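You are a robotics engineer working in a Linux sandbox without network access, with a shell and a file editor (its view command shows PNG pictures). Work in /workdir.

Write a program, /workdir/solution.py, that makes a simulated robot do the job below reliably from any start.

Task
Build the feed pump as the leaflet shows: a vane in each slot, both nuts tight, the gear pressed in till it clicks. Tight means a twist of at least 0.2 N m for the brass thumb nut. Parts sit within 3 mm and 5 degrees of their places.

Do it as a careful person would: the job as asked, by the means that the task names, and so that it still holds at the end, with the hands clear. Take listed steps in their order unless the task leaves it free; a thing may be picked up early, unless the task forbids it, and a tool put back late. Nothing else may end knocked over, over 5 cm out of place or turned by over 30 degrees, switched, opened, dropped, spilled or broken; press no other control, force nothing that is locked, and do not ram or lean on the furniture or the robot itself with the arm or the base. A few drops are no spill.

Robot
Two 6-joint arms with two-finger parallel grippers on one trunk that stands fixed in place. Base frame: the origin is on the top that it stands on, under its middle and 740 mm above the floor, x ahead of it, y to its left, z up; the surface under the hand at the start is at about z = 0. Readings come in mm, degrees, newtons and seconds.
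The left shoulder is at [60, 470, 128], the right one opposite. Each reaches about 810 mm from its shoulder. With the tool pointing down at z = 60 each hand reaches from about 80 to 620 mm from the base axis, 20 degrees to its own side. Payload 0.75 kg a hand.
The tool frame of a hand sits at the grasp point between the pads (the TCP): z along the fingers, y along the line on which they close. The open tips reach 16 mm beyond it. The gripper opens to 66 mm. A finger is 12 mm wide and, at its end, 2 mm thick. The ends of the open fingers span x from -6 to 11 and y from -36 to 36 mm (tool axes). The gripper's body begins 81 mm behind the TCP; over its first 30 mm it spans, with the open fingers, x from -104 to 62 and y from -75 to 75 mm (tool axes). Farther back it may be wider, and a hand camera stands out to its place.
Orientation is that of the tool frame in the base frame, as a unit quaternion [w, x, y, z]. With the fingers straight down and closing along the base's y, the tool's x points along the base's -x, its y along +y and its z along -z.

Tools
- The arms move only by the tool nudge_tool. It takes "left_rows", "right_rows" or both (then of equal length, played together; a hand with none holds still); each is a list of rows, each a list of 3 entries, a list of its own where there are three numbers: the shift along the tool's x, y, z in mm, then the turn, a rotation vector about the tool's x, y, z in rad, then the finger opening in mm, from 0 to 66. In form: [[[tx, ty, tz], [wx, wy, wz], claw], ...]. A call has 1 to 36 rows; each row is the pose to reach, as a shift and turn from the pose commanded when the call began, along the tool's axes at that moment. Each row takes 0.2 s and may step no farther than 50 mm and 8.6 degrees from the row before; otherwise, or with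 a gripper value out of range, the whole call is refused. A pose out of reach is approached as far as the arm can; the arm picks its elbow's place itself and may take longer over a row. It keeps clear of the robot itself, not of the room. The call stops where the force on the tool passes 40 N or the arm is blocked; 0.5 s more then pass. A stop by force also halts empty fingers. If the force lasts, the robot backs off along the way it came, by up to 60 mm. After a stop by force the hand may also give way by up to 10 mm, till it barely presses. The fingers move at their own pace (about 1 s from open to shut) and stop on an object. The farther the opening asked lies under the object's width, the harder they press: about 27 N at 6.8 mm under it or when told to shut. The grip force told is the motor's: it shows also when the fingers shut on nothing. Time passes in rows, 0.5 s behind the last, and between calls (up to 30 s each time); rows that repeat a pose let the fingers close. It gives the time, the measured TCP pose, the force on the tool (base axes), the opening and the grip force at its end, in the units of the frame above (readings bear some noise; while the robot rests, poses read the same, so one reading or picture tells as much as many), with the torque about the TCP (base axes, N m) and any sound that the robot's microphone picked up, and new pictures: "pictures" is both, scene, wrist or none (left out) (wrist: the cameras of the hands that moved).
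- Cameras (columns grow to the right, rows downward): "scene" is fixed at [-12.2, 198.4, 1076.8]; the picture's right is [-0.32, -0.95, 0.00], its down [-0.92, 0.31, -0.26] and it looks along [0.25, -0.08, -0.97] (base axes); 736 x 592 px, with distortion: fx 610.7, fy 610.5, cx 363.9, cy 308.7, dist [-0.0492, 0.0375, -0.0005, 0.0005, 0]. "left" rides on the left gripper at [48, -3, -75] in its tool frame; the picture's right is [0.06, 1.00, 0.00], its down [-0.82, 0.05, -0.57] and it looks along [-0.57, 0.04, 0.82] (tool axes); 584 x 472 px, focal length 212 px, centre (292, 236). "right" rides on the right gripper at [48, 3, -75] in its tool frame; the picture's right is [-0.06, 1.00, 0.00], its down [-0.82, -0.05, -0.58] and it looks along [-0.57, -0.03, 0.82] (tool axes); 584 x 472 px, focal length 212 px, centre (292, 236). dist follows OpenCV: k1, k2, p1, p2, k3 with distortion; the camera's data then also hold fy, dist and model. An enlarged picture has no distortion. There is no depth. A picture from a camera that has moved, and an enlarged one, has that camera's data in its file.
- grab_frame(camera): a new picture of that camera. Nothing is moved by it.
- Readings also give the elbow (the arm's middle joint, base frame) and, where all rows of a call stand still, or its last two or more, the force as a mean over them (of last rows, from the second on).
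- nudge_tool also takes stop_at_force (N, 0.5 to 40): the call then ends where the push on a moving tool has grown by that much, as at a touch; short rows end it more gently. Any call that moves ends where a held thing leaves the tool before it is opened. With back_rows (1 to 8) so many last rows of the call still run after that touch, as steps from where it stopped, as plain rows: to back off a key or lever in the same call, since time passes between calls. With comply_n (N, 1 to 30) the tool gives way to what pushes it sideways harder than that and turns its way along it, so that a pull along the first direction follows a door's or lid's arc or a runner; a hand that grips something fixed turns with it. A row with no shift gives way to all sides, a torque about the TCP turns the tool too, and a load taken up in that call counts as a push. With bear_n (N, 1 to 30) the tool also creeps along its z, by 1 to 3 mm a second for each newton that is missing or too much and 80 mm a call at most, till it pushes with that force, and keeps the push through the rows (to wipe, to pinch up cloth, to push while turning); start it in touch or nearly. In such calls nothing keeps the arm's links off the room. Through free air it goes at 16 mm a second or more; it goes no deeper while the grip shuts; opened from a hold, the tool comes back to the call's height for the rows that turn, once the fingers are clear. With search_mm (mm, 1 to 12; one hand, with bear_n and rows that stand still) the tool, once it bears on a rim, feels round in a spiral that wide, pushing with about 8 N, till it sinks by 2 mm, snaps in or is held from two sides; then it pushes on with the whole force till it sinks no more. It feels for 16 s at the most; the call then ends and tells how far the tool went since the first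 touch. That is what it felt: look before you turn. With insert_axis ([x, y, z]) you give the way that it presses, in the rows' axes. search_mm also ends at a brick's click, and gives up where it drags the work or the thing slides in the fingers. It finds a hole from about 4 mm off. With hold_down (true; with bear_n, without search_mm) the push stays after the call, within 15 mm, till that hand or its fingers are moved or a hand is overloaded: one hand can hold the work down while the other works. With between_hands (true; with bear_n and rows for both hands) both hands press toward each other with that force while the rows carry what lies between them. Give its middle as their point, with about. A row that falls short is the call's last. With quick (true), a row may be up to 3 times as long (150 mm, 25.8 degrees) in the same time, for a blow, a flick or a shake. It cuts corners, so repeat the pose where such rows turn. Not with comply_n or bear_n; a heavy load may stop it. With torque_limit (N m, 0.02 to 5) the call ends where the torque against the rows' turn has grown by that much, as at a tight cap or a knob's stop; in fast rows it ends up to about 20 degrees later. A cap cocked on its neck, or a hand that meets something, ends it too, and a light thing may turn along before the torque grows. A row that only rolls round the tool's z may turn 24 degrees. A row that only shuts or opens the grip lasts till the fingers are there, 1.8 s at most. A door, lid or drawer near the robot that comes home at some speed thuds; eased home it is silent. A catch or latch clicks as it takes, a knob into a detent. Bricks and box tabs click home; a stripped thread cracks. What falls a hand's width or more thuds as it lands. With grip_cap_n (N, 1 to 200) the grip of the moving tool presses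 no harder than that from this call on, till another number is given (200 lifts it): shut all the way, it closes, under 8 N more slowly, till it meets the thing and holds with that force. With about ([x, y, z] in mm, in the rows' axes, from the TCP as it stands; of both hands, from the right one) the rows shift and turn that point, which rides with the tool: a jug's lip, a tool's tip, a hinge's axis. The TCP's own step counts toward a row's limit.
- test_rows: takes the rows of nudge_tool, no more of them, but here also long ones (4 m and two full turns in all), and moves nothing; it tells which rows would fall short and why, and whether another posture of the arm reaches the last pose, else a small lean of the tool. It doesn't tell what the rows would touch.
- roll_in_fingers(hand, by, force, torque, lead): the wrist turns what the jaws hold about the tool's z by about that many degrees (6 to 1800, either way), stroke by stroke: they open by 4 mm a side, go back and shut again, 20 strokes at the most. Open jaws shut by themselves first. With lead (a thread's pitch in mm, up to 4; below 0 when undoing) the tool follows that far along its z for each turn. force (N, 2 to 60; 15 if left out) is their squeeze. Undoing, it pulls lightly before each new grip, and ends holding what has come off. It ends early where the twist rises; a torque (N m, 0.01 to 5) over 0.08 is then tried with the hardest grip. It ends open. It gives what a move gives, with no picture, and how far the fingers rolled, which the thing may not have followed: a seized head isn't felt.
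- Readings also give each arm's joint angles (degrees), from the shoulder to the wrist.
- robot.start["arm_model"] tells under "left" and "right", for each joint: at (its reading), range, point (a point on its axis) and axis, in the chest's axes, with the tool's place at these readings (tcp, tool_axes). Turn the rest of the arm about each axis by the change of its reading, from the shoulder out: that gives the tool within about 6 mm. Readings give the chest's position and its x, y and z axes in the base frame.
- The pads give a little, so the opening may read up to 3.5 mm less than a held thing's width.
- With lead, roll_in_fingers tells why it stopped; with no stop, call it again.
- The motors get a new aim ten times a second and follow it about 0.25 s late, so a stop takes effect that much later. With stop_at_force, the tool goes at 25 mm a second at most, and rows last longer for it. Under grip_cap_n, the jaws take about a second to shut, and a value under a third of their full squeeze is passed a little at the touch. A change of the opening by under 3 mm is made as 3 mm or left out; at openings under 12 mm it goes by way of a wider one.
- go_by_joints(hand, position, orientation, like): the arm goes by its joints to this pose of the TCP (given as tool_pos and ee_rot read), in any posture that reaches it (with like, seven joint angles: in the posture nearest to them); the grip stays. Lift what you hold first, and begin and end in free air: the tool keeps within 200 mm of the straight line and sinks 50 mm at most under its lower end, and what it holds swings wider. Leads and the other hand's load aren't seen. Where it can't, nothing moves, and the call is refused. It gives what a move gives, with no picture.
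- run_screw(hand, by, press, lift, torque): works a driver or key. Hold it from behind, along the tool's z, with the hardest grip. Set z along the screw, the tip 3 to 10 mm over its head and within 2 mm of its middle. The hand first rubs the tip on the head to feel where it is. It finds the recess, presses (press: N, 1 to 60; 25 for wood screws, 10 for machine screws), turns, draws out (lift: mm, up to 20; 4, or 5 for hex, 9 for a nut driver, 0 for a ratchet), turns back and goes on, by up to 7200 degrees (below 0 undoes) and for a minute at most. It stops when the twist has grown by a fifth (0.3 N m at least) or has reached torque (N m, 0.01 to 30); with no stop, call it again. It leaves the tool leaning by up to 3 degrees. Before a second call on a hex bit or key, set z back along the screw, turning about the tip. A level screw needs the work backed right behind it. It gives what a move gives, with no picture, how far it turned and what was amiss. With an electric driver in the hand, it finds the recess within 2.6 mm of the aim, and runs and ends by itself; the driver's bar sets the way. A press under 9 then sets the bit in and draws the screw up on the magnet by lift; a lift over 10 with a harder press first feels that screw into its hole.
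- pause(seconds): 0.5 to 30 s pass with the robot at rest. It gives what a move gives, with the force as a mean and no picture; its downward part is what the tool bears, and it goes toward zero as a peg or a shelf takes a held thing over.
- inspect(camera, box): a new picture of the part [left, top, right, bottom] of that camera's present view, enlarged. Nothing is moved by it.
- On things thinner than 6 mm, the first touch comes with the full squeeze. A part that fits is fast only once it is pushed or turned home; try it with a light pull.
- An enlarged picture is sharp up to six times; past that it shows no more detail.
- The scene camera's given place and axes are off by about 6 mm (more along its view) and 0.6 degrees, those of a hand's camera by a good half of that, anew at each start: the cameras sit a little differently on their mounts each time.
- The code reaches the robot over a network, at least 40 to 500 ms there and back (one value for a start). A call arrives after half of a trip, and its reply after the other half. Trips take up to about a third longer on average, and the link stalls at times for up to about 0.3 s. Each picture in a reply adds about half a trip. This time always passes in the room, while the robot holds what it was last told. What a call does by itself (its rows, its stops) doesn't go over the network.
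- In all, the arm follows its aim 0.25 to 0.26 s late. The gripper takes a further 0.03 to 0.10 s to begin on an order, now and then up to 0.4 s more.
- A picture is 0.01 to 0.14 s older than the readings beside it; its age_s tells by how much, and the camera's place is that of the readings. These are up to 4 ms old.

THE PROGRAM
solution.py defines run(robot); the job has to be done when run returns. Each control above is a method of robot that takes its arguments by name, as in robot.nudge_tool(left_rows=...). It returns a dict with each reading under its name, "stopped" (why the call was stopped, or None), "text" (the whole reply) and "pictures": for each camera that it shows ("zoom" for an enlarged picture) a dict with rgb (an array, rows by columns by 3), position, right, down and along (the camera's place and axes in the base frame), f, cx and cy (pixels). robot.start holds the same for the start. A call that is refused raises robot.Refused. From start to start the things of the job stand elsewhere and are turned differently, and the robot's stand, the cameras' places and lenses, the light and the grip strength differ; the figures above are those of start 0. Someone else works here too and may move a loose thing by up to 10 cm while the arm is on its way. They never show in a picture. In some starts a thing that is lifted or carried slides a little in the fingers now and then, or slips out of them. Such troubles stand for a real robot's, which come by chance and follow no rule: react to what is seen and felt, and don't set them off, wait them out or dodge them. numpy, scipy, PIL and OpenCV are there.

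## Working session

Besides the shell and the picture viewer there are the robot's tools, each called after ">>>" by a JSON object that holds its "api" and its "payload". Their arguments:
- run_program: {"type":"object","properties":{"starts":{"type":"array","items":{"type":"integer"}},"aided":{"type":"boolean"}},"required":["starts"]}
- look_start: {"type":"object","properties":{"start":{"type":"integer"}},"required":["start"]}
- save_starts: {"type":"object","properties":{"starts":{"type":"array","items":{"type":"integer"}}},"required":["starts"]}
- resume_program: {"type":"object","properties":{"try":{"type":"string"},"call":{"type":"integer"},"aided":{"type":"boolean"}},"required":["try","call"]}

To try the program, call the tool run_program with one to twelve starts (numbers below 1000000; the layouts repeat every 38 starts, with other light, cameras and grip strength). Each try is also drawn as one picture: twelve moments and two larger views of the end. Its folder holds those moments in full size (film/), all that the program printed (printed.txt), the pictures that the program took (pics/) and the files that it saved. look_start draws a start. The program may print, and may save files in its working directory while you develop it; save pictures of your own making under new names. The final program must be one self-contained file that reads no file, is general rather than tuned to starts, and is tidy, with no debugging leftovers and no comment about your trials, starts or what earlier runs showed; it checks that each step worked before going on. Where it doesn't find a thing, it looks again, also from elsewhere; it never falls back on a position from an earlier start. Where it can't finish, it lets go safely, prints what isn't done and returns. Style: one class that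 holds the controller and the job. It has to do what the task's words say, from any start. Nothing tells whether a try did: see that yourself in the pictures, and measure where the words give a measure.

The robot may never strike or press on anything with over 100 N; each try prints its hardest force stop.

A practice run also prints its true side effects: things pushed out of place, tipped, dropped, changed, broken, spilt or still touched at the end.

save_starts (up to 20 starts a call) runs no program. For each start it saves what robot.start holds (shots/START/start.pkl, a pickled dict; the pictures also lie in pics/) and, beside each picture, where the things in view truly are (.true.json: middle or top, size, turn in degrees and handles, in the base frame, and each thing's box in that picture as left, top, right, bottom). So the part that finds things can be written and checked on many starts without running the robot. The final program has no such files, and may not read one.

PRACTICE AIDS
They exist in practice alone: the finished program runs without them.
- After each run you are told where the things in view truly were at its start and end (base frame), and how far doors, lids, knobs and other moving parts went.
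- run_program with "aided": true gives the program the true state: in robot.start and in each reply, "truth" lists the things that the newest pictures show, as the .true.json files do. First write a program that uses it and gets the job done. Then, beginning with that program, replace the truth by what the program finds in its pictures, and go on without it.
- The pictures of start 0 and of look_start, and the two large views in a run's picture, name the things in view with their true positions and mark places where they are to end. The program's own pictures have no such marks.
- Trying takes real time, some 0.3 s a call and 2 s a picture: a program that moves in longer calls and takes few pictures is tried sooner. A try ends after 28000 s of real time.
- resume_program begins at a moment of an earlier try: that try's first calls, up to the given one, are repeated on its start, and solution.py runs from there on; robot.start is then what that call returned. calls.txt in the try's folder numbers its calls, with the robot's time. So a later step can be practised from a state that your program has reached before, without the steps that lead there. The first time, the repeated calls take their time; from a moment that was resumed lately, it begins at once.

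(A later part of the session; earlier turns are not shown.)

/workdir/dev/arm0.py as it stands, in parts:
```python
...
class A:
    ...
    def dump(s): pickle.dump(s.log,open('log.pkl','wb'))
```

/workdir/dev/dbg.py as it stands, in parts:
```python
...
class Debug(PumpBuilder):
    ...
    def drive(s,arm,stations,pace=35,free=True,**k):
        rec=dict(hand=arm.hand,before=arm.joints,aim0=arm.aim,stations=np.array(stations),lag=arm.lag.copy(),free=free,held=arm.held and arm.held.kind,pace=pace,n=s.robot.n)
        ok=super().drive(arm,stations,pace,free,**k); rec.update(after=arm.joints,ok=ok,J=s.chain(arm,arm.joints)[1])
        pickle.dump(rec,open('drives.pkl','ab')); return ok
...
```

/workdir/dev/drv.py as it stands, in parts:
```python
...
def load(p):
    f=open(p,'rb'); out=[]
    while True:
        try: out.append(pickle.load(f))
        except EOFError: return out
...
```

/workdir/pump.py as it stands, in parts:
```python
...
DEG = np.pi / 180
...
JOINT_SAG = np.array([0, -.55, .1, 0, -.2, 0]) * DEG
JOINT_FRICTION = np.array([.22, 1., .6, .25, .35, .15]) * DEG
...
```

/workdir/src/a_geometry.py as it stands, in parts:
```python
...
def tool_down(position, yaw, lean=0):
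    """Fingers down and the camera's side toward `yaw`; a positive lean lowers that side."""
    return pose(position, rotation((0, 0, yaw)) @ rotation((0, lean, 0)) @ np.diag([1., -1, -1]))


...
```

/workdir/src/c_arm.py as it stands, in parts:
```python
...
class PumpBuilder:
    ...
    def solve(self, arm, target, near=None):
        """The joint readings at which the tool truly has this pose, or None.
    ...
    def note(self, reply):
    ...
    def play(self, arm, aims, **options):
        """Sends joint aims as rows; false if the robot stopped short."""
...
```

```bash
cd /workdir; cat src/c_arm.py
```

```text
# ---------------------------------------------------------------- the controller

ARM_ERRORS = np.r_[np.array([1.5, 1.5, 1.5, 3, 3, 3]) * DEG, .005, .015, .015, .03, .03, .003, 10, 10, 10]
EASY_POSTURE = np.array([50, 25, 85, 0, 70, 0]) * DEG
LOCAL_ERRORS = np.r_[.7, .7, .8, np.full(3, .25 * DEG)]
FIT_ERRORS = np.r_[.12, .12, .6, .5 * DEG, .5 * DEG, .15 * DEG]
JOINT_SAG = np.array([0, -.55, .1, 0, -.2, 0]) * DEG
JOINT_FRICTION = np.array([.22, 1., .6, .25, .35, .15]) * DEG
JOINT_SCATTER = np.array([.03, .15, .07, .05, .06, .05]) * DEG
CAMERA_MOUNTS = {'left': pose((47, -2.9, -74.7), rotation((-.4895, -.4613, 1.459))),
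                 'right': pose((47, 2.9, -74.7), rotation((-.4684, -.4975, 1.5738)))}
PICTURE_SIZE = np.array([584, 472])
TIP = np.array([3.4, 0, 16])
OPEN = 66


class PumpBuilder:
    """Finds the parts, keeps the arms calibrated against them and builds the pump.

    One Kalman filter holds what the arms' readings hide (joint offsets, a shift of the base and
    an error that fades with motion) together with the place and heading of each thing.
    """

    def __init__(self, robot):
        self.robot = robot
        self.reply = robot.start
        self.state, self.spread = np.zeros(0), np.zeros((0, 0))
        self.things = []
        self.arms = [self.make_arm(hand) for hand in HANDS]

    # ------------------------------------------------------------ kinematics

    def make_arm(self, hand):
        model, chest = self.robot.start['arm_model'][hand], np.array(self.robot.start['chest position'])
        axes = np.array(model['axis'])[JOINTS]
        arm = Record(hand=hand, zero=np.array(model['at'])[JOINTS] * DEG,
                     limits=np.array(model['range'])[JOINTS] * DEG,
                     axes=axes / np.linalg.norm(axes, axis=1)[:, None],
                     points=np.array(model['point'])[JOINTS] + chest,
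                     home=pose(chest + model['tcp'], rotation(rotation_vector(np.array(model['tool_axes']).T))),
                     slot=self.add_unknowns(np.r_[ARM_ERRORS, LOCAL_ERRORS]), mount=CAMERA_MOUNTS[hand],
                     lag=np.c_[JOINT_SAG, JOINT_FRICTION], opening=OPEN, held=None, grip=None, in_step=False,
                     lag_spread=np.array([np.diag([f, .3 * f]) ** 2 for f in JOINT_FRICTION]),
                     focal=self.robot.start['pictures'][hand]['f'])
        arm.joints = arm.zero.copy()
        arm.looked_from = arm.aim = arm.zero.copy()
        return arm

    def chain(self, arm, joints):
        """The tool's pose and its Jacobian."""
        R, shift, axes, points = np.eye(3), np.zeros(3), [], []
        for axis, point, angle in zip(arm.axes, arm.points, joints - arm.zero):
            axes.append(R @ axis)
            points.append(R @ point + shift)
            R = R @ rotation(axis * angle)
            shift = points[-1] - R @ point
        T = pose(shift, R) @ arm.home
        return T, np.vstack([np.cross(axes, T[:3, 3] - np.array(points)).T, np.transpose(axes)])

    def true_chain(self, arm, joints):
        errors = self.state[arm.slot]
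        T, jacobian = self.chain(arm, joints + errors[:6] + errors[6:12] * (joints - EASY_POSTURE))
        return displaced(T, errors[15:] + np.r_[errors[12:15], 0, 0, 0]), jacobian

    def tool(self, arm):
        """Where the tool truly is."""
        return self.true_chain(arm, arm.joints)[0]

    def iterate(self, arm, target, joints):
        for _ in range(25):
            T, jacobian = self.true_chain(arm, joints)
            error = difference(T, target)
            if np.abs(error * (1, 1, 1, 200, 200, 200)).max() < .01:
                return joints
            step = np.linalg.lstsq(jacobian, error, rcond=None)[0]
            joints = joints + step / max(1, np.abs(step).max() / .4)
        return None

    def bearing(self, arm, position):
        """Direction and distance of a place from the arm's waist."""
        x, y = np.asarray(position)[:2] - arm.points[0, :2]
        return np.arctan2(y, x), np.hypot(x, y)

    def solve(self, arm, target, near=None):
        """The joint readings at which the tool truly has this pose, or None.

        Without readings to stay `near`, a margin is kept to the limits of the joints.
        """
        seed = near
        if near is None:
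            swing = wrapped(self.bearing(arm, target[:3, 3])[0] - self.bearing(arm, arm.home[:3, 3])[0])
            roll = arm.zero[5] + (heading(target) - heading(arm.home) - swing) * np.sign(arm.axes[5, 2])
            seed = np.r_[arm.zero[0] + swing * arm.axes[0, 2], EASY_POSTURE[1:5], wrapped(roll)]
        joints = self.iterate(arm, target, seed)
        if joints is None:
            return None
        margin = 1 * DEG if near is not None else 7 * DEG
        room = np.minimum(joints - arm.limits[:, 0], arm.limits[:, 1] - joints).min()
        return joints if room > margin and joints[2] > 22 * DEG + margin and abs(joints[3]) < 1.3 else None

    def leaned(self, arm, target, angle):
        """The pose with the fingers swung outward from the arm's waist, about their tips."""
        around, tip = self.bearing(arm, target[:3, 3])[0], pose(carry(target, TIP))
        return tip @ pose(R=rotation(angle * np.array([np.sin(around), -np.cos(around), 0]))) @ inverse(tip) @ target

    def solve_loosely(self, arm, target, near=None):
        """Like `solve`, but the tool may lean as far as it has to."""
        for angle in (0, 4, -6, 8, 12, -14, 17, 23, 30):
            joints = self.solve(arm, self.leaned(arm, target, angle * DEG), near)
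            if joints is not None:
                return joints
        return None

    # ------------------------------------------------------------ motion

    def note(self, reply):
        self.reply = reply
        for arm in self.arms:
            read = pose(reply[arm.hand + '_tool_pos'], from_quaternion(reply[arm.hand + '_ee_rot']))
            joints = np.array(reply[arm.hand + '_joint angles'])[JOINTS] * DEG
            T, jacobian = self.chain(arm, joints)
            weights = np.r_[np.full(3, 1 / .07 ** 2), np.full(3, 1 / (.05 * DEG) ** 2)]
            normal = jacobian.T * weights @ jacobian + np.eye(6) / (.05 * DEG) ** 2
            arm.joints = joints + np.linalg.solve(normal, jacobian.T * weights @ difference(T, read))
        return reply

    def width(self, arm):
        return self.reply[arm.hand + '_gripper_width']

    def get_in_step(self, arm):
        """Rows count from the last order, which a stop leaves unknown; this gives a known one."""
        arm.aim = arm.joints + arm.lag[:, 0]
        T = self.chain(arm, arm.aim)[0]
        like = np.insert(arm.aim / DEG, 2, 0).tolist()
        self.note(self.robot.go_by_joints(hand=arm.hand, position=T[:3, 3].tolist(),
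                                          orientation=to_quaternion(T[:3, :3]), like=like))
        arm.in_step = True

    def play(self, arm, aims, **options):
        """Sends joint aims as rows; false if the robot stopped short."""
        for first in range(0, len(aims), 36):
            batch, back = aims[first:first + 36], inverse(self.chain(arm, arm.aim)[0])
            steps = [back @ self.chain(arm, aim)[0] for aim in batch]
            rows = [[T[:3, 3].tolist(), rotation_vector(T[:3, :3]).tolist(), float(arm.opening)] for T in steps]
            self.note(self.robot.nudge_tool(**{arm.hand + '_rows': rows}, **options))
            arm.aim = batch[-1]
            if self.reply['stopped']:
                arm.aim = arm.joints
                return False
        return True

    def rows_between(self, arm, start, end, pace):
        step = difference(self.chain(arm, start)[0], self.chain(arm, end)[0])
        jacobian = self.chain(arm, (start + end) / 2)[1]
        travel = np.maximum(np.abs(step), np.abs(jacobian @ (end - start)))
        count = max(np.linalg.norm(travel[:3]) / pace, np.linalg.norm(travel[3:]) / (7 * DEG), 1)
        return list(np.linspace(start, end, int(np.ceil(count)) + 1)[1:])

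    def drive(self, arm, stations, pace=35, free=True, **options):
        """Leads the joints through these readings, each with a lead that overcomes its friction."""
        if not arm.in_step:
            self.get_in_step(arm)
        aims, last, before = [], arm.joints, arm.joints
        for station in stations:
            sense = np.clip((station - last) / (.01 * DEG), -1, 1)
            lead = arm.lag[:, 0] + sense * arm.lag[:, 1]
            aims += self.rows_between(arm, aims[-1] if aims else arm.aim, station + lead, pace)
            last, moved = station, station - last
        pushed = aims[-1]
        done = self.play(arm, aims + [pushed] * 3 + [last + arm.lag[:, 0]], **options)
        if done and free:
            self.learn_lag(arm, pushed - arm.joints, sense, arm.joints - before)
        return done

    def learn_lag(self, arm, lag, sense, moved):
        """Tracks each joint's sag and friction from how far it has stayed behind its aim."""
        for j in np.flatnonzero(np.abs(sense) > .99):
            slope, size = np.array([1, sense[j]]), JOINT_FRICTION[j]
            surprise = np.clip(lag[j] - slope @ arm.lag[j], -size, size)
            if abs(moved[j]) < .01 * DEG and surprise * sense[j] < 0:
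                continue
            arm.lag_spread[j] += np.diag([.06 + min(.4, 2 * abs(moved[j])), .05]) ** 2 * size ** 2
            gain = arm.lag_spread[j] @ slope / (slope @ arm.lag_spread[j] @ slope + (.06 * size) ** 2)
            arm.lag[j] += gain * surprise
            arm.lag[j, 1] = np.clip(arm.lag[j, 1], .3 * size, 2.5 * size)
            arm.lag_spread[j] -= np.outer(gain, slope @ arm.lag_spread[j])

    def miss(self, arm, target, point):
        """How far a point of the tool is from where the target pose has it, and the Jacobian of that."""
        T, jacobian = self.true_chain(arm, arm.joints)
        return difference(T @ pose(point), target @ pose(point)), lever(T[:3, :3] @ point) @ jacobian

    def settle(self, arm, target, point=TIP, within=(.4, 1., .6 * DEG), tries=6, free=True):
        """Trims the pose till `point` is `within` (sideways, in height, in turn) of its place.

        Small steps of a joint scatter, so each round moves only the joints that are worth it.
        """
        weights = 1 / np.repeat(within, (2, 1, 3))
        for attempt in range(tries + 1):
            error, jacobian = self.miss(arm, target, point)
            error, jacobian = error * weights, jacobian * weights[:, None]
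            if max(np.hypot(*error[:2]), abs(error[2]), np.linalg.norm(error[3:])) < 1:
                return True
            if attempt == tries:
                return False
            options = []
            for chosen in (list(c) for n in range(1, 7) for c in combinations(range(6), n)):
                step = np.zeros(6)
                step[chosen] = np.linalg.lstsq(jacobian[:, chosen], error, rcond=None)[0]
                scatter = (jacobian[:, chosen] * JOINT_SCATTER[chosen]) ** 2
                options.append((((error - jacobian @ step) ** 2).sum() + .3 * scatter.sum(), step))
            if not self.drive(arm, [arm.joints + min(options, key=lambda o: o[0])[1]], free=free):
                return False

    def glide(self, arm, target, pace=20, **options):
        """A straight move of the tool; it leans only where it could not reach otherwise."""
        stations = self.line_of_stations(arm, arm.joints, target)
        return bool(stations) and self.drive(arm, stations, pace, **options)

    def line_of_stations(self, arm, joints, target):
        start, stations = self.true_chain(arm, joints)[0], []
        step = difference(start, target)
        count = int(max(np.linalg.norm(step[:3]) / 30, np.linalg.norm(step[3:]) / (15 * DEG))) + 1
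        for k in range(count):
            joints = self.solve_loosely(arm, displaced(start, step * (k + 1) / count), joints)
            if joints is None:
                return []
            stations.append(joints)
        return stations

    def travel(self, arm, target):
        """Up, across above everything on the table, and down to the target."""
        level = 125 + (0 if arm.held is None else max(0, arm.grip[2, 3] - TIP[2]))
        start, goal = self.tool(arm), self.solve_loosely(arm, target)
        if goal is None:
            return False
        up, down = (self.line_of_stations(arm, joints, raised(T, level - T[2, 3])) if T[2, 3] < level - 3 else []
                    for joints, T in ((arm.joints, start), (goal, target)))
        return self.drive(arm, up + down[::-1] + [goal], 45)

    def set_fingers(self, arm, opening, **options):
        arm.opening = float(np.clip(opening, 0, OPEN))
        return self.play(arm, [arm.aim], **options)

    # ------------------------------------------------------------ the filter

    def add_unknowns(self, errors):
        count = len(self.state)
        self.state = np.r_[self.state, np.zeros(len(errors))]
        self.spread = np.pad(self.spread, (0, len(errors)))
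        slot = np.arange(count, len(self.state))
        self.spread[slot, slot] = np.square(errors)
        return slot

    def add_thing(self, kind):
        thing = Record(number=len(self.things), kind=kind, form=SHAPES[kind], slot=self.add_unknowns(np.ones(4)), known=False, fitted=False)
        self.things.append(thing)
        return thing

    def put(self, thing, T, error, turn_error):
        """Forgets what was known of a thing's place and takes this one."""
        self.state[thing.slot] = *T[:3, 3], heading(T)
        self.spread[thing.slot], self.spread[:, thing.slot] = 0, 0
        self.spread[thing.slot, thing.slot] = np.square([error, error, .2, turn_error])
        thing.known = True

    def place_of(self, thing):
        return upright(*self.state[thing.slot])

    def fade_local_error(self, arm, keep=None):
        if keep is None:
            keep = np.exp(-np.sum(((arm.joints - arm.looked_from) / (.5, .5, .5, .5, .5, 1.5)) ** 2) - .002)
        local, arm.looked_from = arm.slot[15:], arm.joints
        self.state[local] *= keep
        self.spread[local] *= keep
        self.spread[:, local] *= keep
        self.spread[local, local] += (1 - keep ** 2) * LOCAL_ERRORS ** 2

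    def sighting_slopes(self, arm, thing):
        """How the unknowns shift the pose at which this arm's camera sees a thing."""
        T, jacobian = self.true_chain(arm, arm.joints)
        to_thing = lever(self.place_of(thing)[:3, 3] - T[:3, 3])
        slopes = np.zeros((6, len(self.state)))
        slopes[:, arm.slot] = -to_thing @ np.c_[jacobian, jacobian * (arm.joints - EASY_POSTURE),
                                                np.eye(6)[:, :3], np.eye(6)]
        slopes[[0, 1, 2, 5], thing.slot] = 1
        return slopes

    def absorb(self, arm, thing, fit):
        """Learns from a sighting, unless it is too far from what was expected."""
        slopes, to_foot = self.sighting_slopes(arm, thing), lever([0, 0, -thing.form.edges[:, 2].max()])
        expected = slopes @ self.spread @ slopes.T + 4 * fit.spread + to_foot * FIT_ERRORS ** 2 @ to_foot.T
        surprise = difference(self.place_of(thing), fit.pose)
        if surprise @ np.linalg.solve(expected, surprise) > 40:
            return False
        gain = self.spread @ slopes.T @ np.linalg.inv(expected)
        self.state += gain @ surprise
        self.spread -= gain @ expected @ gain.T
        return True

    # ------------------------------------------------------------ looking

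    def photograph(self, arm, points=None):
        """A view from the hand's camera, enlarged to show these points."""
        camera = self.tool(arm) @ arm.mount
        if points is None:
            picture = self.robot.grab_frame(camera=arm.hand)['pictures'][arm.hand]
        else:
            whole = Record(camera=camera, f=arm.focal, centre=PICTURE_SIZE / 2)
            pixels = np.clip(project(whole, points)[0], 0, PICTURE_SIZE)
            size = np.clip((np.ptp(pixels, axis=0) / PICTURE_SIZE).max(), 1 / 6, 1) * PICTURE_SIZE
            corner = np.clip((pixels.min(0) + pixels.max(0) - size) / 2, 0, PICTURE_SIZE - size)
            box = np.rint(np.r_[corner, corner + size]).astype(int).tolist()
            picture = self.robot.inspect(camera=arm.hand, box=box)['pictures']['zoom']
        view = make_view(picture, camera)
        for side in (-1, 1):
            corners = project(view, carry(self.tool(arm), finger_corners(self.width(arm), side)))[0]
            ends = [corners[k] + 40 * (corners[k] - corners[near]) for k, near in ((4, 3), (0, 1))]
            wedge = np.rint(np.vstack([corners, ends])).astype(np.int32)
            cv2.fillPoly(view.free, [wedge], 0)
            cv2.polylines(view.free, [wedge], True, 0, int(4 + view.f / 80))
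        return view

    def surroundings(self, thing, T, margin):
        """Corners of a box that holds the thing at pose T with a margin."""
        low, high = thing.form.edges[:, :3].min(0) - (margin, margin, 0), thing.form.edges[:, :3].max(0)
        high = high + (margin, margin, 0)
        return carry(T, [(x, y, z) for x in (low[0], high[0]) for y in (low[1], high[1]) for z in (low[2], high[2])])

    def occluders(self, arm, but=None):
        solids = [(self.place_of(t), t.form) for t in self.things
                  if t.known and t is not but and all(t is not a.held for a in self.arms)]
        if arm.held is not None and arm.held is not but:
            solids.append((self.tool(arm) @ arm.grip, arm.held.form))
        return solids

    def calibrate_camera(self, arm):
        """Finds the camera's place on the hand from the open fingers' edges."""
        edges = []
        for side in (-1, 1):
            corners = finger_corners(self.width(arm), side)
            edges += [line(a, b, .7) for a, b in zip(corners, corners[1:])]
        fingers, T = shape(0, edges, []), self.tool(arm)
        view = self.photograph(arm, carry(T, [(14, -52, 14), (14, 52, 14), (-16, -48, -24), (-16, 48, -24)]))
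        view.free[:] = 1
        points = fingers.edges[::3, :3]
        outward = np.cross(fingers.edges[::3, 3:], points - arm.mount[:3, 3]) * -np.sign(points[:, 1:2])
        outward /= np.linalg.norm(outward, axis=1)[:, None]
        shifts = np.mgrid[-9:10, -9:10, -10:11].reshape(3, -1).T
        light, dark = (sample(view.tone.mean(2), project(view, carry(T, points + shifts[:, None] + gap * outward))[0])
                       for gap in (.8, -.8))
        start = T @ pose(shifts[np.clip(light - dark, -1, 2).mean(1).argmax()])
        turning = lever(-T[:3, :3] @ arm.mount[:3, 3])
        spread = turning @ np.diag(np.r_[3., 3, 3, np.full(3, .5 * DEG)] ** 2) @ turning.T
        fit = fit_shape(view, fingers, start, spread, (2, 1, .5))
        if fit.score > .7:
            arm.mount = inverse(fit.pose) @ view.camera
        return fit.score > .7

    def sight(self, arm, thing, view=None):
        """Measures a thing where it is expected; false if it isn't seen there."""
        self.fade_local_error(arm)
        slopes = self.sighting_slopes(arm, thing)
        spread = slopes @ self.spread @ slopes.T + np.diag(FIT_ERRORS ** 2)
        doubt, T = 3.5 * np.sqrt(max(spread[0, 0], spread[1, 1])), self.place_of(thing)
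        view = view or self.photograph(arm, self.surroundings(thing, T, 4 + doubt))
        view.occluders = self.occluders(arm, thing)
        starts = [T]
        if doubt > 3:
            size = np.linalg.norm(thing.form.edges[:, :2], axis=1).max()
            plan = plan_view(view, T[:2, 3], [size + doubt + 4] * 2, T[2, 3] + thing.form.top, .2 + size / 70)
            swing = min(3 * np.sqrt(spread[5, 5]), thing.form.period / 2)
            yaws = heading(T) + np.arange(-int(swing / (4 * DEG)), int(swing / (4 * DEG)) + 1) * 4 * DEG
            allowed = np.linalg.norm(plan.places - T[:2, 3], axis=2) < doubt
            places = match_outline(plan, edge_maps(plan), thing.form, yaws, 1 + 2 * (doubt > 8), allowed)
            starts += [upright(x, y, T[2, 3], yaw) for _, x, y, yaw in places]
        reaches = (6, 3, 1.5, .8) if doubt > 20 else (3, 1.5, .8) if doubt > 6 else (1.5, .8)
        fit = best_fit(view, thing.form, starts, 4 * spread, reaches)
        return fit.score > .45 and fit.seen > .12 and self.absorb(arm, thing, fit)

    def sight_held(self, arm):
        """Measures how the held thing sits in the fingers; false if it isn't seen there."""
        T = self.tool(arm)
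        view = self.photograph(arm, self.surroundings(arm.held, T @ arm.grip, 6))
        axes = np.kron(np.eye(2), T[:3, :3])
        spread = axes @ np.diag(np.r_[3., .7, 3, 1 * DEG, 4 * DEG, 2 * DEG] ** 2) @ axes.T
        fit = best_fit(view, arm.held.form, [T @ arm.grip], spread, (2.5, 1.2, .6))
        if fit.score < .5:
            return False
        arm.grip = inverse(T) @ fit.pose
        return True
```

```bash
cd /workdir; cat solution.py; cat dev/dbg.py; cat dev/drv.py
```

```text
import sys; sys.path.insert(0,'/workdir/dev')
from dbg import *
def tip_pose(p,yaw,lean=0): return tool_down(p,yaw,lean)@pose(-TIP)
GR=dict(plate=(56,-2,-3),liner=(56,7,-3),cover=(56,1.8,-3),rotor=(42,29,0),vane=(5,11.5,0),nut=(26,4,2.5),gear=(35,31,0))
def pick(b,L,t,yaws):
    w,zt,back=GR[t.kind]; P=b.place_of(t)
    G=lambda yaw,z=0:tip_pose(carry(b.place_of(t),(0,0,zt+z)),yaw)@pose((back,0,0))
    ok=[y for y in yaws if b.solve(L,G(y)) is not None]
    if not ok: return False
    d=min(ok,key=lambda y:abs(b.solve(L,G(y))[5]))-heading(P); Y=lambda:heading(b.place_of(t))+d
    L.opening=min(66,w+16)
    b.travel(L,G(Y(),70)); b.sight(L,t); b.glide(L,G(Y(),t.form.top-zt+10)); 
    if not b.sight(L,t): return False
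    b.glide(L,G(Y())); b.settle(L,G(Y()),within=(.8,1,1*DEG))
    b.set_fingers(L,0); b.say('closed',b.width(L),b.reply['left_grasp_force'],d6(b.miss(L,G(Y()),TIP)[0]))
    L.held=t; L.grip=inverse(b.tool(L))@b.place_of(t); L.grip[1,3]=0
    b.glide(L,raised(b.tool(L),40)); b.sight_held(L); return True
def insert(b,L,anchor,seats,entry,depths,side=0):
    t=L.held; goal=lambda S,z,y=0:b.place_of(anchor)@S@pose((0,y,z))@inverse(L.grip)
    S=min([S for S in seats if b.solve(L,goal(S,entry)) is not None],key=lambda S:abs(b.solve(L,goal(S,entry))[5]))
    if side: b.travel(L,goal(S,entry+50,side)); b.sight(L,anchor)
    b.travel(L,goal(S,entry+12)); b.sight_held(L); b.sight(L,anchor)
    pt=L.grip[:3,3]; b.glide(L,goal(S,entry+3),8); b.sight(L,anchor); b.settle(L,goal(S,entry+2.5),pt); b.checkpoint(t.kind+str(t.number))
    for z in depths:
        b.glide(L,goal(S,z),5,free=False); e=d6(b.miss(L,goal(S,z),pt)[0]); b.say('down',z,e,b.reply['left_ft_force'])
        if e[2]<-4: break
    return S
def leave(b,L,anchor,S,extra=8):
    t=L.held; b.set_fingers(L,b.width(L)+extra); L.held=None; b.put(t,b.place_of(anchor)@S,.5,1*DEG)
    b.glide(L,raised(b.tool(L),40)); b.set_fingers(L,66); b.sight(L,t); b.true_things(t.kind if t.kind!='vane' else 'x'); b.snap(L,t.kind+str(t.number),b.surroundings(b.get('liner'),b.place_of(b.get('liner')),5))
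def run(robot):
    b=Debug(robot); b.note(robot.start); b.from_truth(); L,R=b.arms
    b.calibrate_camera(L)
    b.drive(R,[b.solve(R,tool_down((300,-330,250),np.pi))])
    blk=b.get('block'); az=b.bearing(L,b.place_of(blk)[:3,3])[0]
    for z,dy in((170,-2),(110,-2),(110,0),(110,2)):
        b.travel(L,tip_pose(carry(b.place_of(blk),(0,0,z)),az+np.pi+dy)); b.sight(L,blk)
    for kind,seat in(('plate',32),('liner',37)):
        t=b.get(kind); y=heading(b.place_of(t)); pick(b,L,t,[y,y+np.pi]); e=82-seat
        S=insert(b,L,blk,[upright(z=seat,yaw=a) for a in((0,np.pi) if kind=='liner' else(0,))],e,[e-5,e-18,e-33,4 if kind=='plate' else 0],95); leave(b,L,blk,S,10)
    t=b.get('rotor'); y=heading(b.place_of(t)); pick(b,L,t,[y+np.pi/4+k*np.pi/2 for k in range(4)])
    S=insert(b,L,blk,[upright(-3,0,17,k*np.pi/2) for k in range(4)],20,[16,12,11.5]); leave(b,L,blk,S,6); rot=t; b.true_things('rotor'); k=0
    for t in [t for t in b.things if t.kind=='vane']:
        P=b.place_of(t); y=heading(P)
        if np.hypot(*P[:2,3])<130 or not pick(b,L,t,[y,y+np.pi]): continue
        S=insert(b,L,rot,[upright(yaw=k*np.pi/2)@upright(14.8,0,20,a) for a in(0,np.pi)],19,[15,9]); leave(b,L,rot,S,4); k+=1
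    b.true_things('vane','rotor')
    t=b.get('cover'); y=heading(b.place_of(t)); pick(b,L,t,[y,y+np.pi])
    S=insert(b,L,blk,[upright(z=57)],25,[20,10,0],95); leave(b,L,blk,S,10); b.checkpoint('covered')
import sys,os,pickle,time,numpy as np,cv2
sys.path.insert(0,'/workdir')
import pump
from pump import *
np.set_printoptions(suppress=True,linewidth=220,precision=2)
KIND={'feed pump block':'block','bronze wear plate':'plate','pump liner':'liner','pump cover':'cover','pump rotor':'rotor','pump vane':'vane','brass thumb nut':'nut','drive gear':'gear'}
LOG=[None]; NFIT=[0]; FITS=[]
def log(*a):
    if LOG[0] is None: LOG[0]=open('log.txt','w')
    print(*a,file=LOG[0]); LOG[0].flush()
def d6(v): return np.r_[v[:3],v[3:]/DEG]
_fit=pump.fit_shape
def fit_hook(view,form,start,spread,*a,**k):
    f=_fit(view,form,start,spread,*a,**k); FITS.append((view,form,start,f)); return f
pump.fit_shape=fit_hook
def flush_fits(tag):
    if not FITS: return ''
    view,form,start,f=max(FITS,key=lambda x:x[3].score*x[3].seen**.5); FITS.clear()
    im=view.rgb.copy(); c=cv2.morphologyEx(view.free,cv2.MORPH_GRADIENT,np.ones((2,2),np.uint8))>0; im[c]=(0,128,255)
    if f.seen:
        for p,g in zip(f.pixels,f.found>.4): cv2.circle(im,(int(p[0]*16),int(p[1]*16)),16,(0,255,0) if g else (255,0,255),-1,cv2.LINE_AA,4)
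    NFIT[0]+=1; cv2.imwrite(f'f{NFIT[0]:03d}_{tag}.jpg',im[...,::-1],[1,90])
    return f'#{NFIT[0]} score {f.score:.2f} seen {f.seen:.2f}'
class Counter:
    def __init__(s,robot): s._r=robot; s.n=0; s.start=robot.start; s.Refused=robot.Refused; s.truth=robot.start.get('truth')
    def __getattr__(s,k):
        f=getattr(s._r,k)
        def g(**kw):
            s.n+=1; r=f(**kw)
            if r.get('truth'): s.truth=r['truth']
            if r.get('stopped'): log('   STOP',k,r['stopped'])
            t=r.get('text','')
            for l in t.split('\n'):
                if any(w in l.lower() for w in('sound','click','thud','heard')): log('   HEARD',l)
            return r
        return g
class Debug(PumpBuilder):
    def __init__(s,robot):
        super().__init__(Counter(robot))
    def say(s,*a): log(f'[{s.robot.n} t{s.reply["t"]:.0f}]',*a)
    def calibrate_camera(s,arm):
        ok=super().calibrate_camera(arm); s.say('mount',arm.hand,ok,flush_fits('mount'),d6(difference(CAMERA_MOUNTS[arm.hand],arm.mount))); return ok
    def absorb(s,arm,thing,fit):
        s.inn=d6(difference(s.place_of(thing),fit.pose)); return super().absorb(arm,thing,fit)
    def sight(s,arm,thing,*a,**k):
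        s.inn=None; ok=super().sight(arm,thing,*a,**k); x=s.state[thing.slot]
        s.say('sight',arm.hand,thing.kind,bool(ok),flush_fits(thing.kind),'inn',s.inn,'at',np.r_[x[:3],x[3]/DEG]); return ok
    def sight_held(s,arm,*a,**k):
        g=arm.grip; ok=super().sight_held(arm,*a,**k)
        s.say('held',arm.held.kind,ok,flush_fits('held'),'change',d6(difference(g,arm.grip)),'w',s.width(arm)); return ok
    def settle(s,arm,target,point=TIP,*a,**k):
        n=s.robot.n; e0=d6(s.miss(arm,target,point)[0]); ok=super().settle(arm,target,point,*a,**k)
        s.say('settle',ok,s.robot.n-n,e0,'->',d6(s.miss(arm,target,point)[0])); return ok
    def photograph(s,arm,points=None):
        v=super().photograph(arm,points)
        if getattr(s,'keep',None) is not None:
            s.keep.append(dict(png=cv2.imencode('.png',v.rgb)[1],f=v.f,centre=v.centre,camera=v.camera,free=np.packbits(v.free),joints=arm.joints,hand=arm.hand,width=s.width(arm),tool=s.tool(arm),tag=getattr(s,'tag',None)))
        return v
    def drive(s,arm,stations,pace=35,free=True,**k):
        rec=dict(hand=arm.hand,before=arm.joints,aim0=arm.aim,stations=np.array(stations),lag=arm.lag.copy(),free=free,held=arm.held and arm.held.kind,pace=pace,n=s.robot.n)
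        ok=super().drive(arm,stations,pace,free,**k); rec.update(after=arm.joints,ok=ok,J=s.chain(arm,arm.joints)[1])
        pickle.dump(rec,open('drives.pkl','ab')); return ok
    def checkpoint(s,name):
        d={k:v for k,v in s.__dict__.items() if k!='robot'}; d['reply']={k:v for k,v in s.reply.items() if k!='pictures'}
        pickle.dump((s.robot.n,d),open(f'cp_{name}.pkl','wb')); s.say('CHECKPOINT',name)
    def restore(s,path):
        s.robot.n,d=pickle.load(open(path,'rb')); s.__dict__.update(d)
        for t in s.things: t.form=SHAPES[t.kind]
    @classmethod
    def resumed(c,robot,path):
        s=c.__new__(c); s.robot=Counter(robot); s.restore(path); return s
    def from_truth(s):
        for t in s.robot.start['truth']:
            if t['name'] in KIND:
                th=s.add_thing(KIND[t['name']]); s.put(th,upright(*t['centre'][:2],t['foot_top_z'][0],t['yaw']*DEG),5,3*DEG)
    def get(s,kind,i=0): return [t for t in s.things if t.kind==kind][i]
    def snap(s,arm,tag,points=None):
        v=s.photograph(arm,points); cv2.imwrite(f's_{tag}.jpg',v.rgb[...,::-1],[1,90])
    def true_things(s,*kinds):
        s.robot.grab_frame(camera='scene')
        for t in s.robot.truth or []:
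            if KIND.get(t['name']) in kinds: s.say('   TRUE',KIND[t['name']],t['centre'],t['yaw'],'tilt',t['tilt'],t['foot_top_z'])
import pickle,numpy as np,sys
np.set_printoptions(suppress=True,linewidth=220,precision=2)
D=np.pi/180
def load(p):
    f=open(p,'rb'); out=[]
    while True:
        try: out.append(pickle.load(f))
        except EOFError: return out
if __name__=='__main__':
  for r in load(sys.argv[1]):
    if r['hand']!='left' or not (int(sys.argv[2])<=r['n']<=int(sys.argv[3])): continue
    st=np.vstack([r['before'],r['stations']]); want=(st[-1]-st[-2])/D; sense=np.clip(want/.01,-1,1); push=st[-1]+r['lag'][:,0]+sense*r['lag'][:,1]
    print(r['n'],'F' if r['free'] else 'c',(r['held'] or '-')[:2],' | '.join(f"{want[j]:6.2f} {(r['after'][j]-st[-1][j])/D:5.2f} {(push[j]-r['after'][j])/D:5.2f}" for j in range(5)))
```

View /workdir/start0/pics/000_scene.png

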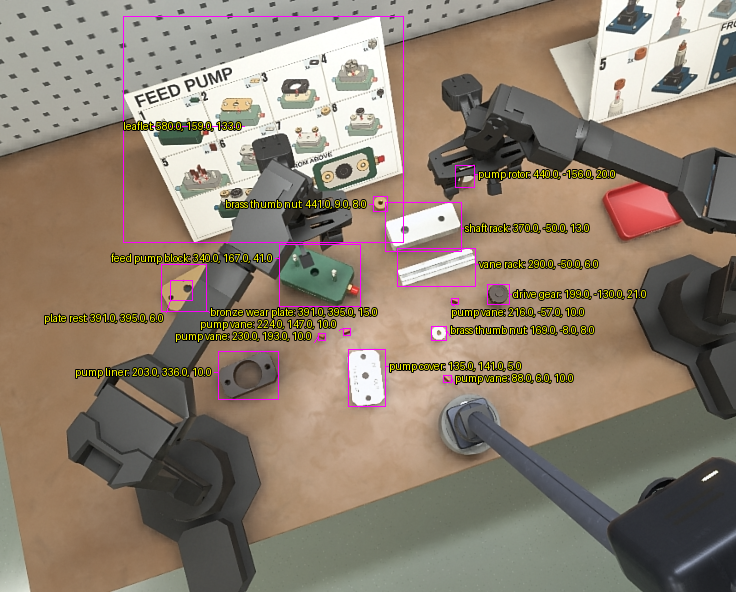

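```bash
cd /workdir; cat runs/015_start32/log.txt | cut -c1-200 | head -120; python - <<'E'
import pickle,json
s=pickle.load(open('shots/0/start.pkl','rb'))
print(s.keys())
print(s['arm_model']['left'])
print(s['text'][:1500])
E
```

```text
[1 t0] mount left True #1 score 0.94 seen 1.00 [ 1.94 -0.82 -2.03 -0.01 -0.24 -0.22]
[6 t12] sight left block True #2 score 0.71 seen 1.00 inn [ 7.64  3.01 -4.78  0.41 -0.64 -1.82] at [ 91.61 232.17  -0.    -0.86]
[8 t14] sight left block True #3 score 0.76 seen 1.00 inn [-0.22  0.52  1.31  0.16 -0.66 -0.19] at [ 91.13 231.99  -0.    -0.84]
[10 t20] sight left block True #4 score 0.68 seen 1.00 inn [ 0.14  0.57  0.49  0.35 -0.22  0.01] at [ 91.09 231.89  -0.    -0.86]
[12 t25] sight left block True #5 score 0.71 seen 0.99 inn [-0.49  0.73  0.13  0.35  0.07 -0.18] at [ 91.08 231.8   -0.    -0.69]
[14 t31] sight left plate True #6 score 0.69 seen 1.00 inn [ 3.06 -1.99  3.07 -0.3  -0.38 -0.83] at [360.09 388.34  12.03 -98.51]
[16 t33] sight left plate True #7 score 0.79 seen 1.00 inn [-0.08  0.06 -0.06 -0.03 -0.33 -0.02] at [359.88 388.26  12.03 -98.53]
[17 t35] settle True 0 [0.02 0.5  0.15 0.1  0.13 0.14] -> [0.02 0.5  0.15 0.1  0.13 0.14]
[18 t37] closed 55.4 32.5 [0.12 0.61 0.25 0.16 0.08 0.31]
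[20 t39] held plate True #8 score 0.79 seen 0.94 change [ 0.03  0.01  0.44 -0.15 -0.01  0.01] w 55.4
[22 t44] sight left block True #9 score 0.71 seen 0.61 inn [ 0.27 -0.53  2.56 -0.15 -0.21  0.28] at [ 90.2  232.04  -0.04  -0.  ]
[24 t47] held plate True #10 score 0.81 seen 0.94 change [-0.01  0.01 -0.05  0.19  0.06 -0.  ] w 55.4
[25 t47] sight left block True #11 score 0.84 seen 0.23 inn [ 0.15  0.78 -0.3   0.33 -0.17  0.02] at [ 90.08 232.04  -0.05   0.02]
[27 t49] sight left block True #12 score 0.82 seen 0.27 inn [-0.44  1.22 -4.09  0.97  0.6  -0.09] at [ 90.15 232.05  -0.06   0.01]
[27 t49] settle True 0 [-0.1  -0.24 -0.85  0.12  0.02  0.05] -> [-0.1  -0.24 -0.85  0.12  0.02  0.05]
[27 t49] CHECKPOINT plate1
[28 t51] down 45 [ 0.1  -0.72  0.06  0.01 -0.01  0.04] [0.0, 0.0, -2.9]
[29 t54] down 32 [-0.28 -0.56 -0.19  0.05  0.05 -0.04] [0.7, -0.2, -2.4]
[30 t56] down 17 [ 0.45  0.45 -0.2   0.13  0.11 -0.07] [-0.4, 0.5, -2.0]
[31 t58] down 4 [ 0.32 -0.04  0.27 -0.03 -0.16 -0.05] [0.0, -0.3, -1.8]
[35 t62] sight left plate True #13 score 0.79 seen 0.81 inn [-0.49  0.03  1.13  0.07  0.13  0.02] at [ 90.14 232.05  31.98   0.05]
[36 t62]    TRUE plate [90.0, 232.0, 35.0] 0.0 tilt 0 [32.0, 37.0]
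[39 t68] sight left liner True #14 score 0.61 seen 1.00 inn [ 0.7  -0.61 -2.95 -0.86  0.82  0.67] at [383.32 219.41  -0.03  89.7 ]
[41 t70] sight left liner True #15 score 0.60 seen 1.00 inn [ 0.08 -0.12 -0.14 -0.57  0.04 -0.03] at [383.17 219.49  -0.03  89.66]
[42 t72] settle True 0 [ 0.08  0.14  0.44  0.02 -0.05  0.17] -> [ 0.08  0.14  0.44  0.02 -0.05  0.17]
[43 t74] closed 55.7 33.2 [ 0.17  0.26  0.34  0.07 -0.08  0.29]
[45 t76] held liner True #16 score 0.63 seen 0.89 change [ 0.05 -0.01  0.05  0.13 -0.36 -0.01] w 55.7
[47 t81] sight left block True #17 score 0.69 seen 0.52 inn [-0.78 -0.1   0.43  0.19 -0.12 -0.19] at [ 90.57 231.99  -0.1   -0.18]
[49 t83] held liner True #18 score 0.59 seen 0.88 change [ 0.17  0.05 -0.23 -0.15  0.43 -0.07] w 55.7
[50 t83] sight left block True #19 score 0.81 seen 0.40 inn [ 0.33  0.22 -0.54  0.04 -0.13  0.06] at [ 90.57 232.    -0.1   -0.19]
[52 t86] sight left block True #20 score 0.80 seen 0.31 inn [ 0.08  0.28 -1.17  0.17  0.07 -0.06] at [ 90.57 232.    -0.1   -0.21]
[54 t89] settle True 2 [-0.4   0.12 -1.53  0.21  0.17 -0.05] -> [ 0.28  0.13 -0.52 -0.05 -0.14  0.  ]
[54 t89] CHECKPOINT liner2
[55 t91] down 40 [ 0.06 -0.07 -0.32 -0.12 -0.07  0.01] [0.7, 0.7, -5.2]
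[56 t93] down 27 [-0.39 -0.42  0.22 -0.04  0.04 -0.1 ] [-0.4, 0.6, -6.0]
[57 t96] down 12 [ 0.25  0.12 -0.18 -0.02 -0.08 -0.14] [-0.3, -0.6, -4.9]
[58 t98] down 0 [-0.46  0.25 -0.19 -0.    0.08 -0.17] [-0.4, 1.5, -4.4]
[62 t102] sight left liner True #21 score 0.64 seen 0.82 inn [-0.38 -0.34  0.67 -0.15  0.46  0.16] at [ 90.48 231.89  36.93 179.9 ]
[63 t102]    TRUE liner [90.0, 232.0, 47.0] 180.0 tilt 0 [37.0, 57.0]
[66 t106] sight left rotor True #22 score 0.76 seen 1.00 inn [ 0.44  0.3  -0.78 -0.48  0.27  0.15] at [312.57  75.44  -0.01 167.18]
[68 t109] sight left rotor True #23 score 0.73 seen 1.00 inn [ 0.08 -0.16 -0.6  -0.12  0.18  0.13] at [312.7   75.43  -0.02 167.26]
[72 t116] settle True 3 [-0.16 -0.49 -1.27  0.1   0.21 -0.06] -> [-0.49  0.39 -0.97  0.39  0.2   0.06]
[73 t118] closed 41.2 32.5 [-0.61  0.21 -0.88  0.35  0.28  0.08]
[75 t120] held rotor True #24 score 0.72 seen 0.89 change [-0.21 -0.34  0.49  0.45 -0.32  0.11] w 41.2
[77 t124] held rotor False #25 score 0.20 seen 0.89 change [0. 0. 0. 0. 0. 0.] w 41.2
[78 t124] sight left block True #26 score 0.60 seen 0.55 inn [ 0.4  -0.26 -0.69 -0.1  -0.1   0.12] at [ 90.67 232.13  -0.14  -0.27]
[80 t127] sight left block True #27 score 0.65 seen 0.57 inn [ 0.27  0.71 -0.09  0.41 -0.06 -0.04] at [ 90.67 232.14  -0.14  -0.29]
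[81 t129] settle True 1 [ 0.29 -0.4  -0.93  0.28 -0.01 -0.03] -> [-0.01  0.08 -0.11  0.22  0.02 -0.08]
[81 t129] CHECKPOINT rotor3
[82 t131] down 16 [-0.16 -0.19  0.31  0.01  0.13 -0.23] [0.8, -1.9, -3.1]
[83 t133] down 12 [-0.36  0.17  0.45 -0.04  0.07 -0.01] [0.8, -1.6, -2.2]
[84 t134] down 11.5 [-0.08  0.74 -2.49  0.52  0.07 -0.07] [-0.3, -0.5, -2.1]
[88 t139] sight left rotor True #28 score 0.84 seen 0.99 inn [-0.19  0.25  0.23  0.1  -0.24 -3.48] at [ 87.51 232.21  16.87 177.14]
[89 t139]    TRUE rotor [87.0, 232.0, 37.0] 176.0 tilt 0 [17.0, 56.0]
[91 t139]    TRUE rotor [87.0, 232.0, 37.0] 176.0 tilt 0 [17.0, 56.0]
[93 t143] sight left vane True #29 score 0.81 seen 1.00 inn [ 0.4   2.84  8.2   0.75 -0.52  1.41] at [205.71  96.64   0.03 -33.12]
[95 t145] sight left vane True #30 score 0.87 seen 1.00 inn [-0.08 -0.11  0.3  -0.28 -0.94 -0.22] at [205.58  96.56   0.03 -33.24]
[99 t152] settle True 3 [-0.65 -0.69  0.56 -0.21  0.08 -0.11] -> [-0.32  0.25  0.01  0.01 -0.11 -0.11]
[100 t153] closed 3.9 33.1 [-0.11  0.16 -0.08  0.   -0.17 -0.19]
[102 t155] held vane True #31 score 0.82 seen 0.46 change [ 0.48  0.17 -1.48 -1.04 -0.24  0.28] w 3.9
[104 t159] held vane True #32 score 0.82 seen 0.47 change [ 0.26 -0.   -0.47  0.07 -2.83 -0.08] w 3.9
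[105 t159] sight left rotor True #33 score 0.85 seen 0.28 inn [-0.47  0.21 -0.38  0.3   1.44 -0.21] at [ 87.54 232.2   16.87 177.02]
[107 t162] sight left rotor True #34 score 0.84 seen 0.31 inn [-0.1   0.16 -0.13  0.32  0.4  -0.1 ] at [ 87.55 232.19  16.87 177.  ]
[113 t172] settle False 6 [-0.1  -0.16 -1.22  0.04 -0.05 -0.15] -> [-0.14  1.21 -1.14  0.26  0.05  0.01]
[113 t172] CHECKPOINT vane4
[114 t174] down 15 [ 1.71  1.46 -5.17  0.71 -0.02 -0.02] [-1.8, 4.3, 18.9]
[118 t178] sight left vane False #35 score 0.32 seen 0.46 inn None at [ 72.77 232.96  36.87  -3.  ]
[122 t184] sight left vane True #36 score 0.76 seen 1.00 inn [ 2.24  1.41 -1.24  0.51 -0.51  0.77] at [180.66 -14.69  -0.01 -89.3 ]
[124 t186] sight left vane True #37 score 0.86 seen 1.00 inn [ 0.06  0.02 -1.01 -0.63 -0.17 -0.31] at [180.62 -14.42  -0.02 -89.44]
[131 t198] settle False 6 [ 0.71 -0.96  1.59 -0.38 -0.4  -0.11] -> [ 1.5  -0.79  0.88 -0.38 -0.33 -0.01]
[132 t199] closed 3.9 33.2 [ 1.51 -0.97  0.67 -0.45 -0.34 -0.01]
[134 t202] held vane True #38 score 0.88 seen 0.28 change [-1.19 -0.1   2.52  0.56  0.99 -0.73] w 3.9
[136 t205] held vane True #39 score 0.85 seen 0.29 change [ 0.55  0.11 -1.22  0.29 -0.91 -0.49] w 3.9
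[137 t205] sight left rotor True #40 score 0.76 seen 0.98 inn [-0.09 -0.21 -0.04  0.43  0.26  0.2 ] at [ 87.55 232.16  16.86 177.  ]
[139 t208] sight left rotor True #41 score 0.76 seen 0.89 inn [ 0.12  0.44 -0.02  0.73  0.02  0.04] at [ 87.56 232.15  16.86 177.  ]
[140 t210] settle True 1 [ 0.69  0.48 -0.66  0.06  0.13  0.17] -> [ 0.1   0.17 -0.08 -0.12  0.14 -0.02]
[140 t210] CHECKPOINT vane5
[141 t212] down 15 [-0.   -0.28  1.1  -0.12 -0.05 -0.02] [0.2, -0.6, -0.2]
[142 t214] down 9 [ 0.2  -0.59  0.46  0.09  0.06 -0.09] [0.8, 0.8, -1.8]
[146 t218] sight left vane False #42 score 0.00 seen 0.00 inn None at [ 86.79 217.37  36.86 -93.  ]
dict_keys(['stopped', 'text', 't', 'left_tool_pos', 'left_ee_rot', 'left_ft_force', 'left_wrist_torque', 'left_gripper_width', 'left_grasp_force', 'left_joint angles', 'left_elbow', 'right_tool_pos', 'right_ee_rot', 'right_ft_force', 'right_wrist_torque', 'right_gripper_width', 'right_grasp_force', 'right_joint angles', 'right_elbow', 'chest position', 'chest axes', 'pictures', 'arm_model'])
{'at': [49.62, 3.61, 0.0, 79.23, 0.01, 97.73, 49.49], 'range': [[-175.0, 175.0], [-104.0, 70.0], [0.0, 0.0], [2.0, 178.0], [-175.0, 175.0], [-105.0, 126.0], [-175.0, 175.0]], 'point': [[60.0, 470.0, -48.0], [60.0, 470.0, 0.0], [60.0, 470.0, 0.0], [110.7, 410.3, 295.7], [239.3, 259.2, 320.6], [303.6, 183.6, 333.1], [302.9, 184.4, 228.3]], 'axis': [[0.0, 0.0, -1.0], [0.7617, 0.6479, 0.0], [0.0, 0.0, 0.0], [0.7617, 0.6479, 0.0], [-0.6428, 0.7558, -0.1246], [0.7618, 0.6479, -0.0002], [0.0066, -0.0074, 1.0]], 'slides': [False, False, False, False, False, False, False], 'tcp': [302.4, 185.1, 133.3], 'tool_axes': [[-1.0, 0.0014, 0.0058], [0.0015, 1.0, 0.0074], [-0.0058, 0.0074, -1.0]]}
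t: 0.0
left_tool_pos: [302.4, 185.4, 261.3]
left_ee_rot: [-0.003, 0.001, 1.0, 0.004]
left_ft_force: [0.6, 0.7, 0.1]
left_wrist_torque: [0.03, 0.01, -0.02]
left_gripper_width: 66.0
left_grasp_force: 0.0
left_joint angles: [49.6, 3.6, 0.0, 79.2, 0.0, 97.7, 49.5]
left_elbow: [110.9, 410.0, 424.0]
right_tool_pos: [340.4, -97.6, 221.1]
right_ee_rot: [-0.003, -0.001, 1.0, -0.006]
right_ft_force: [-1.0, -0.2, -0.4]
right_wrist_torque: [0.01, -0.03, 0.02]
right_gripper_width: 66.0
right_grasp_force: 0.0
right_joint angles: [53.0, 22.8, 0.0, 59.6, 0.0, 98.3, 52.9]
right_elbow: [163.0, -333.0, 380.9]
chest position: [-0.1, -0.0, 128.0]
chest axes: [[1.0, 0.0004, 0.0], [-0.0004, 1.0, 0.0], [0.0, 0.0, 1.0]]
```

```bash
cd /workdir; cp solution.py dev/exp_stack.py; tail -22 runs/015_start32/log.txt | cut -c1-160; cat > solution.py <<'E'
import sys; sys.path.insert(0,'/workdir/dev')
from dbg import *
def run(robot):
    b=Debug(robot); b.note(robot.start); L,R=b.arms
    b.drive(R,[b.solve(R,tool_down((300,-330,250),np.pi))])
    q0=b.solve(L,tool_down((300,170,150),np.pi*.75)); b.drive(L,[q0])
    rec=[]
    def go(aims,tag):
        b.play(L,aims); rec.append((tag,b.reply['t'],(aims[-1]-q0)/DEG,(L.joints-q0)/DEG,b.reply['left_ft_force']))
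    F=JOINT_FRICTION; S=q0+JOINT_SAG
    go([S],'start')
    # staircase
    for x in np.r_[np.arange(0,3.01,.1),np.arange(3,-3.01,-.1)[1:],np.arange(-3,3.01,.1)[1:]]:
        go([S+x*F],'stair')
    for k in range(4):
        b.note(b.robot.pause(seconds=2)); rec.append(('pause',b.reply['t'],rec[-1][2],(L.joints-q0)/DEG,b.reply['left_ft_force']))
    # ramps
    for sign in (1,-1):
      for n in (1,2,4,8,16,30):
        for rep in range(2):
            go(list(np.linspace(L.aim,S-sign*(F+1.5*DEG),5)[1:]),'back')
            go(list(np.linspace(S-sign*(F+1.5*DEG),S+sign*F,n+1)[1:]),f'ramp{sign*n}')
            go([L.aim]*3,'hold')
    pickle.dump(rec,open('rec.pkl','wb'))
E
```

```text
[100 t153] closed 3.9 33.1 [-0.11  0.16 -0.08  0.   -0.17 -0.19]
[102 t155] held vane True #31 score 0.82 seen 0.46 change [ 0.48  0.17 -1.48 -1.04 -0.24  0.28] w 3.9
[104 t159] held vane True #32 score 0.82 seen 0.47 change [ 0.26 -0.   -0.47  0.07 -2.83 -0.08] w 3.9
[105 t159] sight left rotor True #33 score 0.85 seen 0.28 inn [-0.47  0.21 -0.38  0.3   1.44 -0.21] at [ 87.54 232.2   16.87 177.02]
[107 t162] sight left rotor True #34 score 0.84 seen 0.31 inn [-0.1   0.16 -0.13  0.32  0.4  -0.1 ] at [ 87.55 232.19  16.87 177.  ]
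[113 t172] settle False 6 [-0.1  -0.16 -1.22  0.04 -0.05 -0.15] -> [-0.14  1.21 -1.14  0.26  0.05  0.01]
[113 t172] CHECKPOINT vane4
[114 t174] down 15 [ 1.71  1.46 -5.17  0.71 -0.02 -0.02] [-1.8, 4.3, 18.9]
[118 t178] sight left vane False #35 score 0.32 seen 0.46 inn None at [ 72.77 232.96  36.87  -3.  ]
[122 t184] sight left vane True #36 score 0.76 seen 1.00 inn [ 2.24  1.41 -1.24  0.51 -0.51  0.77] at [180.66 -14.69  -0.01 -89.3 ]
[124 t186] sight left vane True #37 score 0.86 seen 1.00 inn [ 0.06  0.02 -1.01 -0.63 -0.17 -0.31] at [180.62 -14.42  -0.02 -89.44]
[131 t198] settle False 6 [ 0.71 -0.96  1.59 -0.38 -0.4  -0.11] -> [ 1.5  -0.79  0.88 -0.38 -0.33 -0.01]
[132 t199] closed 3.9 33.2 [ 1.51 -0.97  0.67 -0.45 -0.34 -0.01]
[134 t202] held vane True #38 score 0.88 seen 0.28 change [-1.19 -0.1   2.52  0.56  0.99 -0.73] w 3.9
[136 t205] held vane True #39 score 0.85 seen 0.29 change [ 0.55  0.11 -1.22  0.29 -0.91 -0.49] w 3.9
[137 t205] sight left rotor True #40 score 0.76 seen 0.98 inn [-0.09 -0.21 -0.04  0.43  0.26  0.2 ] at [ 87.55 232.16  16.86 177.  ]
[139 t208] sight left rotor True #41 score 0.76 seen 0.89 inn [ 0.12  0.44 -0.02  0.73  0.02  0.04] at [ 87.56 232.15  16.86 177.  ]
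[140 t210] settle True 1 [ 0.69  0.48 -0.66  0.06  0.13  0.17] -> [ 0.1   0.17 -0.08 -0.12  0.14 -0.02]
[140 t210] CHECKPOINT vane5
[141 t212] down 15 [-0.   -0.28  1.1  -0.12 -0.05 -0.02] [0.2, -0.6, -0.2]
[142 t214] down 9 [ 0.2  -0.59  0.46  0.09  0.06 -0.09] [0.8, 0.8, -1.8]
[146 t218] sight left vane False #42 score 0.00 seen 0.00 inn None at [ 86.79 217.37  36.86 -93.  ]
```

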